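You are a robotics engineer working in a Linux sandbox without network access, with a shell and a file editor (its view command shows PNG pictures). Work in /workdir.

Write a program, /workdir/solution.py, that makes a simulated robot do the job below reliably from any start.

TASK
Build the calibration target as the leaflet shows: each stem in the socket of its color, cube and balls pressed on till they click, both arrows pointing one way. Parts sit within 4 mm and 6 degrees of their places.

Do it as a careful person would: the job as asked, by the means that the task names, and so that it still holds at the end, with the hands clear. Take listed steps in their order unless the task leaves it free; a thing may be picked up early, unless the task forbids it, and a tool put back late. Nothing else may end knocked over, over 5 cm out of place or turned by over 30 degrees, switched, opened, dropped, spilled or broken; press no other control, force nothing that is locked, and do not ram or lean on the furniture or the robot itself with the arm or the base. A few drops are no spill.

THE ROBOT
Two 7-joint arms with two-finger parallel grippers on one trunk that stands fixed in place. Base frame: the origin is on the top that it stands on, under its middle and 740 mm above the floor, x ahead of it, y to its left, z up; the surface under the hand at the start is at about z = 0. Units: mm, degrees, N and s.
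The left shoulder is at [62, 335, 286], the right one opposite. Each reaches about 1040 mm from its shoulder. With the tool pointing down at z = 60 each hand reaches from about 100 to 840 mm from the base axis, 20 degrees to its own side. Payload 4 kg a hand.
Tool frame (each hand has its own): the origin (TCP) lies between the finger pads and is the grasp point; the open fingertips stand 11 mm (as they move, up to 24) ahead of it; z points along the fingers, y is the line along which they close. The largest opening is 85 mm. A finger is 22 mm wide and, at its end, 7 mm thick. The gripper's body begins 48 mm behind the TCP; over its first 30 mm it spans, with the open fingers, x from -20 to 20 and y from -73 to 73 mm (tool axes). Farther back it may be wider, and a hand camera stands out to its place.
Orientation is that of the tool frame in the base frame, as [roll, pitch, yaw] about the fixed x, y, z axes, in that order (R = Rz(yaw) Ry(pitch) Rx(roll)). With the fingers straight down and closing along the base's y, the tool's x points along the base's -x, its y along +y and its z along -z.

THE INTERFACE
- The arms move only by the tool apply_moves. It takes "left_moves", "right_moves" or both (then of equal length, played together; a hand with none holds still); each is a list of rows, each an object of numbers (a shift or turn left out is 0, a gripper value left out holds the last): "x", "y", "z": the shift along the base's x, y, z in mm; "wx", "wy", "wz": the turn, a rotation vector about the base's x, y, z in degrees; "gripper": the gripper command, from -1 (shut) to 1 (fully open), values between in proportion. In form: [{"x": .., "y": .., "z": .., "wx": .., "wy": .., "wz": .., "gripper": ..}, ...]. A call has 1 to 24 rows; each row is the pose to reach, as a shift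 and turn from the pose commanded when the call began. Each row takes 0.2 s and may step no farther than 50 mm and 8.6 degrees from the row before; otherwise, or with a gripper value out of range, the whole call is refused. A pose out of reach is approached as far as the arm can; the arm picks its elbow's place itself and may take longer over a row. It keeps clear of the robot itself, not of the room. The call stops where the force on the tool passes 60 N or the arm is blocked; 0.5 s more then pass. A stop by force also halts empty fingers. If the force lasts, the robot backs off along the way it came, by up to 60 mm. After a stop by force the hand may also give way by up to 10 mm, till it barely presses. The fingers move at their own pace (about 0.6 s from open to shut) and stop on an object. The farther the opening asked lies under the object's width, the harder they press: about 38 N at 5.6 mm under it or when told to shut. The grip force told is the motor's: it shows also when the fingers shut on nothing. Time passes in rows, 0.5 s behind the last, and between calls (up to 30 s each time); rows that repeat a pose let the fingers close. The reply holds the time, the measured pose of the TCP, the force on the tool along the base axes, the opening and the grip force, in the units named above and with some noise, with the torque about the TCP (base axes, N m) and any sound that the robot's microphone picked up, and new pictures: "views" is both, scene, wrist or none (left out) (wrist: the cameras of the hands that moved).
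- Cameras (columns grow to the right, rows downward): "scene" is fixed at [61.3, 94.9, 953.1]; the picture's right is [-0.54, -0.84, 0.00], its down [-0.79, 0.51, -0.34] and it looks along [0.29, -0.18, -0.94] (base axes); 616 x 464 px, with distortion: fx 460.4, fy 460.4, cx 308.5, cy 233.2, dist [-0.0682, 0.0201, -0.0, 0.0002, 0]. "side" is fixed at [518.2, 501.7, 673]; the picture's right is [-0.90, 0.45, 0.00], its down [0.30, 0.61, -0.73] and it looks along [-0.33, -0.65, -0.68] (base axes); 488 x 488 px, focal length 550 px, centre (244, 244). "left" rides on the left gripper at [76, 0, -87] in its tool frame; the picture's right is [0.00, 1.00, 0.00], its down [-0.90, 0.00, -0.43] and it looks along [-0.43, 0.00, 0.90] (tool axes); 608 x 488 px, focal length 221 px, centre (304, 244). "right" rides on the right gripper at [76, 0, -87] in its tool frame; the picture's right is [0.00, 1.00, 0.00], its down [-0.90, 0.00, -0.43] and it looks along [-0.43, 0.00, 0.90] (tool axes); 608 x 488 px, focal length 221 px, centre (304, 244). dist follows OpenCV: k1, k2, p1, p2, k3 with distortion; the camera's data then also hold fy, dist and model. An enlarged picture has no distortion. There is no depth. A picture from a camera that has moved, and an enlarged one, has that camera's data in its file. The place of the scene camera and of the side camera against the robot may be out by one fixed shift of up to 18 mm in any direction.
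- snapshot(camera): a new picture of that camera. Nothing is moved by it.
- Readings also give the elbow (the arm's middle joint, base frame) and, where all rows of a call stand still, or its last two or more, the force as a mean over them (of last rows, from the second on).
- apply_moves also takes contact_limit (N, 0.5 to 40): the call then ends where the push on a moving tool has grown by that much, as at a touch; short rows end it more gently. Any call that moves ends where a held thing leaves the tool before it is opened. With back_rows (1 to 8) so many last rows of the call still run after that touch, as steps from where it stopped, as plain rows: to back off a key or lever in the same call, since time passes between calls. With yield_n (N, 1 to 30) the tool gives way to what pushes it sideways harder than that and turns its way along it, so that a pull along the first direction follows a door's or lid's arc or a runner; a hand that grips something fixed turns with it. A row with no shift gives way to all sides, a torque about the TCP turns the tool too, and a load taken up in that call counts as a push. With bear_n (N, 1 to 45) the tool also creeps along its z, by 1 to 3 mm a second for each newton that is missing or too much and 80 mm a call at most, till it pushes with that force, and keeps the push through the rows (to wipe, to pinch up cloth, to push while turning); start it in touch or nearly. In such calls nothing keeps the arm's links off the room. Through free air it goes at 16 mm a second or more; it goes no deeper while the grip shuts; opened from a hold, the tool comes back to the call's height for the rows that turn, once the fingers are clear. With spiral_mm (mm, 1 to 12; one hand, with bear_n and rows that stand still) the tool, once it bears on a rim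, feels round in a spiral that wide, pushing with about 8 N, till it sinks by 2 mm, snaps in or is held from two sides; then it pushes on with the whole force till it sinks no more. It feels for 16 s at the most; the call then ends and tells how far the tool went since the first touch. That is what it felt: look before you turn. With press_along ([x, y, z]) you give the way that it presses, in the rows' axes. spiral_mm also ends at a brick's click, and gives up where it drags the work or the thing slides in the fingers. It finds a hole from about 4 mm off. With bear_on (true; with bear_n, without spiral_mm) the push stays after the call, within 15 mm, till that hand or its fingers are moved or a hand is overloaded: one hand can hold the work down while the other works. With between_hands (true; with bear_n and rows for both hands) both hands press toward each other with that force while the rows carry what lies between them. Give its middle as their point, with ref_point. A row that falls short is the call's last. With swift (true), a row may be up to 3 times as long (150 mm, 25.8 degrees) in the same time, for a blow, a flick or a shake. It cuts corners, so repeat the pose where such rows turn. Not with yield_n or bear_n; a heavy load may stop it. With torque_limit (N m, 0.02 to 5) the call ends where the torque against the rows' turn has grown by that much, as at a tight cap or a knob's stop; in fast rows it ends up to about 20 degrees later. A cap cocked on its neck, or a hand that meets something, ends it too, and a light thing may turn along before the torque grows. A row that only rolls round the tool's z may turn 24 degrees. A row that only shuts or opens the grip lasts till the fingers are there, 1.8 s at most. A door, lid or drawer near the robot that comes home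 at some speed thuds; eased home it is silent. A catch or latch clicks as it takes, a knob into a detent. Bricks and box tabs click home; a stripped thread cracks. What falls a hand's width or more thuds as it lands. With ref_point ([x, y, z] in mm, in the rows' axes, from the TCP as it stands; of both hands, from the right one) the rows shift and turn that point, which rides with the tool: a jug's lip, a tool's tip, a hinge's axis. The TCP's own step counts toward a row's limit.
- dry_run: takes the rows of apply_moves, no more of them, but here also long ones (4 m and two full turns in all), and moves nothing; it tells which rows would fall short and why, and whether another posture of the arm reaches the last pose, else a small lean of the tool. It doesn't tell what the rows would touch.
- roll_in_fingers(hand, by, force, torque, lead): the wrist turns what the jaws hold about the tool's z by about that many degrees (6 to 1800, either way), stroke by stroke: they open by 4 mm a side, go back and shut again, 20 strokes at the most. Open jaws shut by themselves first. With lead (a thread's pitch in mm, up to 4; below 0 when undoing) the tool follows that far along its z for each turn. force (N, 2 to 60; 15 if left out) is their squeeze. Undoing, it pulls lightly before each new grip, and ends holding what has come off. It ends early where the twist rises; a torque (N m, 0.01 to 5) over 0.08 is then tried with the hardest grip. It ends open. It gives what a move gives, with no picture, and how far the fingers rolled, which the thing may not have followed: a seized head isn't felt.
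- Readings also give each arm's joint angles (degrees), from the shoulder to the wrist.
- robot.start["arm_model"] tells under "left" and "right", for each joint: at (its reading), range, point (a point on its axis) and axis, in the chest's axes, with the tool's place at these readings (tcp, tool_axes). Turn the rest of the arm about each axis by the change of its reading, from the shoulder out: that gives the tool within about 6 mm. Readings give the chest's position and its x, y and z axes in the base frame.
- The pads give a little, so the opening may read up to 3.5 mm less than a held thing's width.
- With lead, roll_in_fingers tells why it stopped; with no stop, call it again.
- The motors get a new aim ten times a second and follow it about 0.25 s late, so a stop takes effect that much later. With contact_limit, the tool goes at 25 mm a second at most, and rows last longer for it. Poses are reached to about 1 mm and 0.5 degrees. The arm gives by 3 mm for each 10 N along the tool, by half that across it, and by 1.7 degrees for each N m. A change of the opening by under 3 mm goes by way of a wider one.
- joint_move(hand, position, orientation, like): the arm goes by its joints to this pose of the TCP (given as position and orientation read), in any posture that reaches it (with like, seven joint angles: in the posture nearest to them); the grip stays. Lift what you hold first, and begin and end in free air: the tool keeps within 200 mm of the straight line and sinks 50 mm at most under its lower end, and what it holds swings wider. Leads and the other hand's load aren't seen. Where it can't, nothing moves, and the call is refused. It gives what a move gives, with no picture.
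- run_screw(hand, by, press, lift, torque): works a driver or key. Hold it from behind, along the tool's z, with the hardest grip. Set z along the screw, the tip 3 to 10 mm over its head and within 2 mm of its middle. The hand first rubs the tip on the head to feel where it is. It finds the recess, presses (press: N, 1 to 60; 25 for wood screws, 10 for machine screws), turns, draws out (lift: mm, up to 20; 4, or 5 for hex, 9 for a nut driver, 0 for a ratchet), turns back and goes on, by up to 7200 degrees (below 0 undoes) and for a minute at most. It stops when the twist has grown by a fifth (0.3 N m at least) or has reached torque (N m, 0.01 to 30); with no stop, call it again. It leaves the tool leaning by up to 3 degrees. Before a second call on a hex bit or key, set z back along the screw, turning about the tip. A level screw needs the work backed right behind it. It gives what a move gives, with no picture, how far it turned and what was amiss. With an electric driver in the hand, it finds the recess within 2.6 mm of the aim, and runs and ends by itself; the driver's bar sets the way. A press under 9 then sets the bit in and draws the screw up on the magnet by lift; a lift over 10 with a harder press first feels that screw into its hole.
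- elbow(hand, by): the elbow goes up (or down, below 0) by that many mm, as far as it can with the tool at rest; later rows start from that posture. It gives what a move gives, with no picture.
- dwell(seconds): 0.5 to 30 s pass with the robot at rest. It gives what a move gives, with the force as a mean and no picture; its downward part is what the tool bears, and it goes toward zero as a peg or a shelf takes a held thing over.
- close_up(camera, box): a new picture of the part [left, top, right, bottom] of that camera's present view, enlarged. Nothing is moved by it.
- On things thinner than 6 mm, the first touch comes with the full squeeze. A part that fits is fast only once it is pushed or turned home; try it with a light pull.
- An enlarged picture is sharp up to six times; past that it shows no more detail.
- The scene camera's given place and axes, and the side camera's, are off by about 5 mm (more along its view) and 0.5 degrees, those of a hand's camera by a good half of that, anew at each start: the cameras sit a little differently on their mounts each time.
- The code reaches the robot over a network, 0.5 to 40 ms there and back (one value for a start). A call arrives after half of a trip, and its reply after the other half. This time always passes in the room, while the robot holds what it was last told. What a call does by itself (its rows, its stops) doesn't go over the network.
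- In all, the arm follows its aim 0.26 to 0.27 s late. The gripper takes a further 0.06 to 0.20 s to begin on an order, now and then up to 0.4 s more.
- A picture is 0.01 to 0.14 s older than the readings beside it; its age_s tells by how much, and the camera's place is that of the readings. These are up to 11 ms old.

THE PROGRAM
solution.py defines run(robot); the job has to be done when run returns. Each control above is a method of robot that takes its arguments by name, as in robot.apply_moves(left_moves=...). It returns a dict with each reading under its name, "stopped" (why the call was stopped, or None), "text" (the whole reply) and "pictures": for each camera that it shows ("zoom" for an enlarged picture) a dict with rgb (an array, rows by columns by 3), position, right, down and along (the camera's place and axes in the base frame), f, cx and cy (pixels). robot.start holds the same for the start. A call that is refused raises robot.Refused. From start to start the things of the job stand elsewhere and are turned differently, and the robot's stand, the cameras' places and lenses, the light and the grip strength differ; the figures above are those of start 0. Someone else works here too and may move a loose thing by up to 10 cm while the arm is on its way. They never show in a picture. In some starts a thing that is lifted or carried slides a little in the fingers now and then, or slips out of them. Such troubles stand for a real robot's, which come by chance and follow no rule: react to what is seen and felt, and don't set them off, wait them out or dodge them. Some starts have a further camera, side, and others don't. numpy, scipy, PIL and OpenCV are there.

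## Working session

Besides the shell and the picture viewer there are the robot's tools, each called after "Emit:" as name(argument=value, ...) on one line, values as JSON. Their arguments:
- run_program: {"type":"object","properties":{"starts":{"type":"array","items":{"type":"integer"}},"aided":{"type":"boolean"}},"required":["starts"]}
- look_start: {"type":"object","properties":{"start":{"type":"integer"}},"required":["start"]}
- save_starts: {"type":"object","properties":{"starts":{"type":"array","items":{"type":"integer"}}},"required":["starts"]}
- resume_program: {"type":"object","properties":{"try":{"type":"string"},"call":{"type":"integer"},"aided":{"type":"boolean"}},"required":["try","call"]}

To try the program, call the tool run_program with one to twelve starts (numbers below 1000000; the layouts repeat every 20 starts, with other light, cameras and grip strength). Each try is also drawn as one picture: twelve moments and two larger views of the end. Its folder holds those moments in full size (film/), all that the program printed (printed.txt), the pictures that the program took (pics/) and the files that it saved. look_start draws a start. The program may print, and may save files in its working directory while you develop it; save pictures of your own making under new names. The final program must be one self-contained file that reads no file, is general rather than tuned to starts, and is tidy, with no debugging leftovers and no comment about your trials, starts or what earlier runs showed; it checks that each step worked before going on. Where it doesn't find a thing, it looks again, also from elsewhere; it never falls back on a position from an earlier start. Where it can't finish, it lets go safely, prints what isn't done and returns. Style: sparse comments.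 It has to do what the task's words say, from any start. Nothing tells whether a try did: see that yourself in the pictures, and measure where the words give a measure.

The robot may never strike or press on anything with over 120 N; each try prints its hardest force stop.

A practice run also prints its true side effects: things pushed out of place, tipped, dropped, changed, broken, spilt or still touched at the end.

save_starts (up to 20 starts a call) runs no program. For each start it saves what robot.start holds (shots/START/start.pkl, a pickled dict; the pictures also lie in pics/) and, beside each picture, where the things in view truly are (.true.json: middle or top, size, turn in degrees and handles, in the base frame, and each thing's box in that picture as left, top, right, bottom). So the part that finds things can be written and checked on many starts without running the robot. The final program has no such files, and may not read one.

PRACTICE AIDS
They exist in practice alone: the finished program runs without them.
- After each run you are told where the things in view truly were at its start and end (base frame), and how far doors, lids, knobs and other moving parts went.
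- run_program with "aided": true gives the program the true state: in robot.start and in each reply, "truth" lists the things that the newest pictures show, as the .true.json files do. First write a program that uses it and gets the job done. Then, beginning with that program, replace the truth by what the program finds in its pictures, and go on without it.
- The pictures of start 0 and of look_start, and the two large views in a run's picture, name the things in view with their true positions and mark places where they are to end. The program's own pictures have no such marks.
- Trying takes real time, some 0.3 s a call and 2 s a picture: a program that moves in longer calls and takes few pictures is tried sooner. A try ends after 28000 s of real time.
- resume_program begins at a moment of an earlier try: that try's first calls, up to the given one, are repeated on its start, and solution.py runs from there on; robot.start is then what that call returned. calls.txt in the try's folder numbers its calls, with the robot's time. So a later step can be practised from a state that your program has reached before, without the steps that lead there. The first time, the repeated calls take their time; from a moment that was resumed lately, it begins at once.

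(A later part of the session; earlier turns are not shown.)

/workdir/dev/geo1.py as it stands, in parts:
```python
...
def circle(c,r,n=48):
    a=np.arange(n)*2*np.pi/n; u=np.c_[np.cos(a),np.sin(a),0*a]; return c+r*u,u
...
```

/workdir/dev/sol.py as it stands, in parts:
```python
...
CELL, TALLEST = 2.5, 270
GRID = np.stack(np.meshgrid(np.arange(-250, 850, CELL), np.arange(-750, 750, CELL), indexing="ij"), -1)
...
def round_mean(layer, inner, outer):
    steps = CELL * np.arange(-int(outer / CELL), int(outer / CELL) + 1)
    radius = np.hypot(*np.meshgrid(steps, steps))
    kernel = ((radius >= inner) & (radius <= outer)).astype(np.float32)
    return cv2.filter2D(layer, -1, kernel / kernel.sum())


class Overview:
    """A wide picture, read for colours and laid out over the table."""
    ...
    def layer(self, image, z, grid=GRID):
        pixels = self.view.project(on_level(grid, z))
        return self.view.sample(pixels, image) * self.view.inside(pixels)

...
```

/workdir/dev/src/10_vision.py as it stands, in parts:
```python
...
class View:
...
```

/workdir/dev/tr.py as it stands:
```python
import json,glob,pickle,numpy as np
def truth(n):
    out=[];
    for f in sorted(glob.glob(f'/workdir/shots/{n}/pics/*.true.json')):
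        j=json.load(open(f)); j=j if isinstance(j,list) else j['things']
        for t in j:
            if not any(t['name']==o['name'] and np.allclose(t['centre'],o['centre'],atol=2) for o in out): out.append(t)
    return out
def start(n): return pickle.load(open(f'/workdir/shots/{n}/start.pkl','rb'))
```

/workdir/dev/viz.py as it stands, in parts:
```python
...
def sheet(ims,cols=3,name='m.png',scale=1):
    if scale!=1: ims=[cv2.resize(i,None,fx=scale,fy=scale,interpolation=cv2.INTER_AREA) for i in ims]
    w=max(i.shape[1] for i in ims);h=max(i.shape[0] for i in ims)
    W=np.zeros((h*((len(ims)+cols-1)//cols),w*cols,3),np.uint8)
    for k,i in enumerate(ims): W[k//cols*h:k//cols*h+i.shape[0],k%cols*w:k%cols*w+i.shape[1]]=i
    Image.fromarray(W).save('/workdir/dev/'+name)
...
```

```bash
cd /workdir; grep -v 'stops so far' runs/011_start1/printed.txt | cut -c1-220 | head -150
```

```text
  [20] survey base (330.0 15.0 0.0 y-88.0 l0.0) cub(325.0 -200.0 0.0 y52.5 l0.0) blu(212.5 207.5 6.0 y0.0 l0.0) gre(247.5 302.5 6.0 y0.0 l0.0) yel(195.0 160.0 6.0 y0.0 l0.0) red(230.0 255.0 6.0 y0.0 l0.0) bal(192.5 55.0 
  [29] base (325.9 14.1 -0.0 y-89.4 l0.0) True sup [0.73]
  [35] calib right [ 0.4 -2.1 -3.4 -0.  -0.4 -0.2] (325.7 16.4 -0.0 y-89.3 l0.0)
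  [46] base (327.5 14.3 0.0 y-89.1 l0.0) True sup [0.96]
  [52] calib left [-0.2 -1.9  2.2  0.2 -0.  -0.1] (325.5 16.1 0.0 y-89.1 l0.0)
  [52] plan cube left (325.0 -200.0 32.0 y-37.5 l0.0) height 97 
  [56] inspect (324.1 -193.5 -0.0 y145.9 l0.0) sup [0.99, 0.84, 0.79]
  [56] plan cube left (324.1 -193.5 32.0 y-124.1 l0.0) height 97 
  [70] base (326.0 16.0 0.0 y-89.0 l0.0) True sup [0.61]
  [71] held moved [-0.   0.1 -0.1] [ 0.   0.  -0.1] sup [0.99, 0.99, 0.99, 0.96, 0.59] TRUE (array([-0.8, -0.1, -0.1]), 0)
  [71] align (326.2 16.1 66.4 y1.0 l0.1) change [ 0.   0.  -0.1 -0.   0.  -0.1] sup [0.59, 0.59]
  [80] left (326.3 16.3 66.5 y1.0 l0.1) F [-0.4  0.9  0. ] w 39.8 ['heard: snap', 'TOUCH']
  [80] press True [ 0.1  0.2  0.1  0.1 -0.  -0. ]
seen [-0.2 -0.1  0.4  0.1  0.   0.3] 0.9938650306748467
cube: in place
  [90] plan blue stem right (212.5 207.5 112.0 y90.0 l0.0) height 303 
  [95] inspect (212.3 210.3 6.0 y0.0 l0.2) sup [0.83, 0.79, 0.74]
  [95] plan blue stem right (212.0 210.3 112.0 y90.0 l0.0) height 177 
  [107] base (326.1 16.3 0.0 y-89.2 l0.0) True sup [0.84]
  [108] held moved [-0.3  0.  -0.2] [ 0.2 -0.1  0. ] sup [0.57, 0.55, 0.48, 0.57, 0.42] TRUE (array([-0.7, -0.2, -0.4]), 0)
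  [108] align (275.2 64.3 121.7 y91.3 l0.1) change [-0.2  0.4 -0.2  0.1 -0.2  0. ] sup [0.42, 0.57]
  [116] right (275.4 64.6 121.9 y91.5 l0.2) F [-0.6  0.   0.6] w 11.6 ['TOUCH']
  [116] press True [ 0.2  0.3  0.2 -0.3  0.   0.2]
seen [ 0.   0.1  0.5 -0.1  0.1  0. ] 0.9264705882352942
blue stem: in place
  [120] plan green stem right (247.5 302.5 92.0 y90.0 l0.0) height 185 
  [125] inspect (247.9 303.3 6.0 y0.0 l0.1) sup [0.9, 0.9, 0.66]
  [125] plan green stem right (247.8 303.3 92.0 y90.0 l0.0) height 157 
  [137] base (326.2 16.2 0.0 y-89.2 l0.0) True sup [0.74]
  [139] held moved [-0.2  0.2 -0.1] [ 0.1 -0.   0. ] sup [0.72, 0.72, 0.58, 0.56, 0.4] TRUE (array([0.1, 0.3, 0.1]), 0)
  [139] align (370.9 68.9 102.0 y90.9 l0.1) change [-0.6 -0.  -0.1  0.  -0.1  0. ] sup [0.4, 0.48]
  [145] right (371.1 69.1 102.1 y91.2 l0.1) F [ 0.9 -1.2  0.3] w 12.3 ['TOUCH']
  [145] press True [0.2 0.2 0.1 0.  0.1 0.3]
seen [-0.   0.   0.6 -0.  -0.1 -0. ] 0.9632352941176471
green stem: in place
  [149] plan yellow stem right (195.0 160.0 72.0 y90.0 l0.0) height 219 
  [154] inspect (194.2 163.3 6.0 y0.0 l0.1) sup [0.89, 0.65, 0.87]
  [154] plan yellow stem right (194.1 163.4 72.0 y90.0 l0.0) height 137 
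  [166] base (325.7 16.0 0.0 y-89.2 l0.0) True sup [0.88]
  [168] held moved [-0.1  0.2 -0.1] [-0.1 -0.  -0. ] sup [0.71, 0.71, 0.34, 0.37, 0.41] TRUE (array([-0.6,  0.4, -0.2]), 1)
  [168] align (386.2 -17.3 81.8 y90.8 l0.4) change [ 0.1  0.1 -0.1  0.   0.1  0. ] sup [0.41, 0.29]
  [175] right (385.7 -17.2 82.0 y90.7 l0.6) F [-1.7 -0.2  1.3] w 12.1 ['TOUCH']
  [175] press True [-0.5  0.1  0.2 -0.1 -0.3 -0.1]
seen [ 0.1  0.   0.2 -0.   0.   0. ] 0.8014705882352942
yellow stem: in place
  [179] plan red stem right (230.0 255.0 52.0 y90.0 l0.0) height 218 
  [184] inspect (230.3 257.0 6.0 y-0.0 l0.0) sup [0.88, 0.84, 0.87]
  [184] plan red stem right (230.3 257.0 52.0 y90.0 l0.0) height 117 
  [199] base (325.7 16.3 0.0 y-89.4 l0.0) True sup [0.83]
  [201] held moved [-0.2  0.2 -0.1] [ 0.  -0.1  0. ] sup [0.65, 0.65, 0.46, 0.46, 0.49] TRUE (array([ 0.3, -0.2,  0.4]), 0)
  [201] align (270.2 -24.3 61.8 y60.7 l0.1) change [ 0.2  0.2 -0.1  0.1 -0.1  0. ] sup [0.49, 0.32]
  [208] right (270.4 -24.3 61.8 y60.7 l0.4) F [0.3 0.3 1.1] w 12.0 ['TOUCH']
  [208] press True [ 0.2  0.   0.   0.3 -0.   0. ]
seen [ 0.3 -0.1 -0.1 -0.   0.1  0. ] 0.9051094890510949
red stem: in place
  [212] plan ball on the red stem right (192.5 55.0 27.5 y60.0 l0.0) height 125 
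  [216] inspect (193.3 58.8 0.0 y-0.0 l0.0) sup [0.81, 0.51, 0.84]
  [216] plan ball on the red stem right (193.3 58.8 27.5 y60.0 l0.0) height 142 
  [226] base (325.8 16.4 -0.0 y-89.2 l0.0) True sup [0.79]
  [226] held moved [-0.4  0.2 -0.3] [-0.1  0.   0. ] sup [0.95, 0.88, 0.65, 0.6, 0.51] TRUE (array([-0.2,  0.2, -0.3]), 1)
  [226] align (270.3 -23.9 100.1 y60.7 l0.1) change [ 0.1  0.5 -0.3  0.   0.1  0. ] sup [0.51, 0.91]
  [232] right (269.8 -23.9 100.3 y60.7 l0.2) F [-0.2 -0.4  0.5] w 23.7 ['heard: snap', 'TOUCH']
  [232] press True [-0.5  0.   0.2  0.1 -0.1 -0. ]
seen [ 0.1 -0.   0.   0.   0.1  0. ] 0.989010989010989
ball on the red stem: in place
  [235] plan ball on the yellow stem right (405.0 -112.5 27.5 y60.0 l0.0) height 146 
  [238] inspect (400.7 -112.6 -0.0 y0.0 l0.0) sup [0.79, 0.72, 0.73]
  [238] plan ball on the yellow stem right (400.7 -112.6 27.5 y60.0 l0.0) height 145 
  [250] base (325.7 15.8 -0.0 y-89.2 l0.0) True sup [0.77]
  [252] held moved [1.2 0.1 0.6] [-0.   0.2  0. ] sup [0.77, 0.56, 0.79, 0.81, 0.68] TRUE (array([ 2. , -0.7, -0.5]), 1)
  [252] align (386.1 -17.9 119.9 y60.7 l0.5) change [-0.3 -0.9  0.6 -0.2  0.1  0. ] sup [0.68, 0.81]
  [256] right (386.9 -17.1 127.2 y60.6 l0.4) F [0.  0.4 1. ] w 22.9 ['TOUCH']
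  [273] right (386.7 -17.0 127.0 y60.8 l0.5) F [0.6 0.2 8.4] w 22.9 ['the right tool went since the first touch: [-0.4, -0.1, 0.0]']
  [273] press False [ 0.6  0.9  7.1 -0.  -0.   0.1]
ball on the yellow stem: it did not go home
  [275] base (325.9 16.1 -0.0 y-89.2 l0.0) True sup [0.68]
  [276] held moved [ 0.2  0.  -0.1] [ 0.  0. -0.] sup [0.91, 0.66, 0.5, 0.75, 0.76] TRUE (array([ 0.7, -0.3, -1.2]), 1)
  [276] align (385.6 -18.0 119.9 y60.7 l0.5) change [-0.2 -0.4 -0.1 -0.   0.   0. ] sup [0.76, 0.84]
  [281] right (385.7 -17.8 119.2 y60.8 l0.3) F [-0.1 -0.1  0.6] w 22.9 ['heard: snap', 'TOUCH']
  [281] press True [ 0.1  0.2 -0.7  0.2 -0.1  0.1]
seen [-0.1 -0.2  0.3 -0.1  0.  -0. ] 0.9782608695652174
ball on the yellow stem: in place
  [290] plan ball on the green stem left (147.5 -244.1 28.8 y-90.0 l22.0) height 303 
  [297] inspect (144.9 -242.3 -0.0 y0.0 l0.0) sup [0.89, 0.87, 0.79]
  [297] plan ball on the green stem left (144.9 -242.3 27.5 y15.0 l0.0) height 267 via
  [300] left (145.7 -244.1 79.9 y-46.9 l13.0) F [ 0.2 -0.3  0. ] w 48.3 ['left hand out of reach, approached as far as the arm can: ro']
  [300] left (145.7 -244.1 79.8 y-47.0 l13.0) F [0.1 0.5 0.3] w 48.3 ['left hand out of reach, approached as far as the arm can: ro']
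  [301] left (145.7 -244.1 80.0 y-47.0 l13.0) F [0.3 0.3 0.8] w 48.3 ['left hand out of reach, approached as far as the arm can: ro']
  [302] left (145.7 -244.1 79.9 y-47.0 l13.0) F [0.4 0.  0.2] w 48.3 ['left hand out of reach, approached as far as the arm can: ro']
  [302] left (145.7 -244.1 79.9 y-47.0 l13.0) F [ 1.2 -1.  -0.1] w 48.3 ['left hand out of reach, approached as far as the arm can: ro']
ball on the green stem: the left arm falls short
  [304] left (145.5 -244.0 82.2 y-47.0 l13.0) F [ 0.3 -0.6  0.4] w 48.3 ['left hand out of reach, approached as far as the arm can: ro']
  [305] left (145.7 -244.0 82.9 y-47.0 l13.0) F [-0.5 -0.2  0.3] w 48.3 ['left hand out of reach, approached as far as the arm can: ro']
  [306] left (145.7 -243.9 83.0 y-47.0 l13.0) F [0.4 0.2 0. ] w 48.3 ['left hand out of reach, approached as far as the arm can: ro']
  [307] left (146.3 -242.9 119.3 y-47.0 l13.0) F [-0.4 -1.4 -0.5] w 48.3 ['left hand out of reach, approached as far as the arm can: ro']
  [308] left (146.3 -243.0 119.0 y-47.0 l13.0) F [-0.5  0.  -0.1] w 48.3 ['left hand out of reach, approached as far as the arm can: ro']
  [310] left (146.3 -243.0 119.0 y-47.0 l13.0) F [ 0.   0.7 -0.1] w 48.3 ['left hand out of reach, approached as far as the arm can: ro']
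  [311] left (146.3 -243.0 119.0 y-47.0 l13.0) F [ 0.5  0.3 -0.3] w 48.3 ['left hand out of reach, approached as far as the arm can: ro']
  [312] left (146.3 -243.0 119.0 y-47.0 l13.0) F [ 0.3 -0.5  0. ] w 48.3 ['left hand out of reach, approached as far as the arm can: ro']
  [312] left (146.3 -243.0 119.0 y-47.0 l13.0) F [-0.4  0.2  0.2] w 48.3 ['left hand out of reach, approached as far as the arm can: ro']
  [313] left (146.3 -243.0 119.0 y-47.0 l13.0) F [ 0.   0.3 -0.1] w 48.3 ['left hand out of reach, approached as far as the arm can: ro']
  [321] plan ball on the green stem right (146.2 -237.6 28.6 y75.0 l33.0) height 303 
  [325] inspect (145.4 -242.4 -0.0 y-0.0 l0.0) sup [0.96, 0.96, 0.96]
  [330] plan ball on the green stem left (145.4 -242.4 27.5 y15.0 l0.0) height 303 
  [336] inspect (144.6 -242.3 -0.0 y-0.0 l0.0) sup [0.94, 0.85, 0.92]
  [336] plan ball on the green stem left (144.6 -242.3 27.5 y0.0 l0.0) height 242 
  [349] base (325.8 16.0 -0.0 y-89.0 l0.0) True sup [0.79]
  [352] held moved [0.3 0.3 0.1] [-0.1  0.1  0. ] sup [0.93, 0.54, 0.66, 0.91, 0.93] TRUE (array([ 0.5,  0. , -0.7]), 1)
  [352] align (371.4 68.8 139.5 y-29.6 l0.5) change [ 0.1  0.3  0.1  0.1  0.1 -0. ] sup [0.93, 0.81]
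  [356] left (372.2 68.9 147.0 y-29.5 l0.5) F [-0.1  0.2  1.8] w 23.1 ['TOUCH']
  [358] left (372.8 68.4 139.2 y-29.9 l0.9) F [-0.4  0.9  1.3] w 23.1 ['the left tool went since the first touch: [0.5, -0.3, -0.8]', 'heard: snap', 'stopped in row 2 (left hand): it sank and bears again, or is']
  [358] press True [ 1.4 -0.4 -0.3  0.5 -0.1 -0.3]
seen [-0.1 -0.1 -0.1 -0.  -0.   0. ] 0.9893617021276596
ball on the green stem: in place
  [362] plan ball on the blue stem left (115.0 -95.0 27.5 y-30.0 l0.0) height 206 
  [367] inspect (110.2 -88.4 0.0 y-0.0 l0.0) sup [0.96, 0.96, 0.96]
  [367] plan ball on the blue stem left (110.2 -88.4 27.5 y-30.0 l0.0) height 93 
  [378] base (325.9 16.4 -0.0 y-89.0 l0.0) True sup [0.84]
  [378] held moved [0.8 0.2 0.4] [-0.   0.2  0. ] sup [0.95, 0.71, 0.76, 0.93, 0.46] TRUE (array([ 0.4, -0.2,  0.7]), 0)
  [378] align (275.6 63.8 159.9 y-28.8 l0.1) change [-0.2  0.6  0.4  0.1  0.1 -0. ] sup [0.46, 0.82]
  [383] left (275.6 63.2 160.1 y-28.7 l0.3) F [-0.6  0.2  1.5] w 24.3 ['heard: snap', 'TOUCH']
  [383] press True [-0.  -0.6  0.2  0.  -0.3  0.1]
seen [-0.   0.1  0.1 -0.1 -0.1  0. ] 0.9787234042553191
ball on the blue stem: in place
The target is built.
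real seconds 302
```

```bash
cd /workdir/dev; cat > t9.py <<'E'
from viz import *
from tr import *
def table_outline(overviews):
    bare = np.max([overview.layer(overview.table, 0) for overview in overviews], 0)
    _, patches = cv2.connectedComponents(np.uint8(round_mean(bare, 0, 15) > 0.9))
    return cv2.convexHull(np.float32(GRID[patches == np.bincount(patches[patches > 0]).argmax()])), bare
ims=[]
for n in range(20):
    s=start(n); O=[Overview(View(s['pictures'][c])) for c in ('scene','left','right')]
    H,bare=table_outline(O)
    im=np.ascontiguousarray(np.dstack([np.uint8(bare*200)]*3))
    cv2.polylines(im,[np.int32((H[:,0,::-1]-[-750,-250])/CELL)],True,(255,0,0),2)
    d=[cv2.pointPolygonTest(H,(420.,y),True) for y in (380.,-380.)]
    for y in (380,-380): cv2.circle(im,(int((y+750)/CELL),int((420+250)/CELL)),44,(0,255,0),2)
    ims.append(im[::-1,::-1]); print(n,np.round(d),H[:,0,0].max())
sheet(ims,5,scale=.55)
E
python3 t9.py
```

```text
0 [121. 266.] 687.5
1 [222. 207.] 692.5
2 [221.  19.] 847.5
3 [218. 218.] 637.5
4 [167. 166.] 587.5
5 [172. 280.] 737.5
6 [220. 230.] 682.5
7 [222. 215.] 737.5
8 [211. 183.] 640.0
9 [225. 228.] 677.5
10 [125. 312.] 732.5
11 [263. 178.] 685.0
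12 [178. 268.] 742.5
13 [102. 218.] 637.5
14 [120. 311.] 732.5
15 [272. 144.] 695.0
16 [170. 260.] 680.0
17 [156. 270.] 740.0
18 [177. 275.] 787.5
19 [230. 231.] 692.5
```

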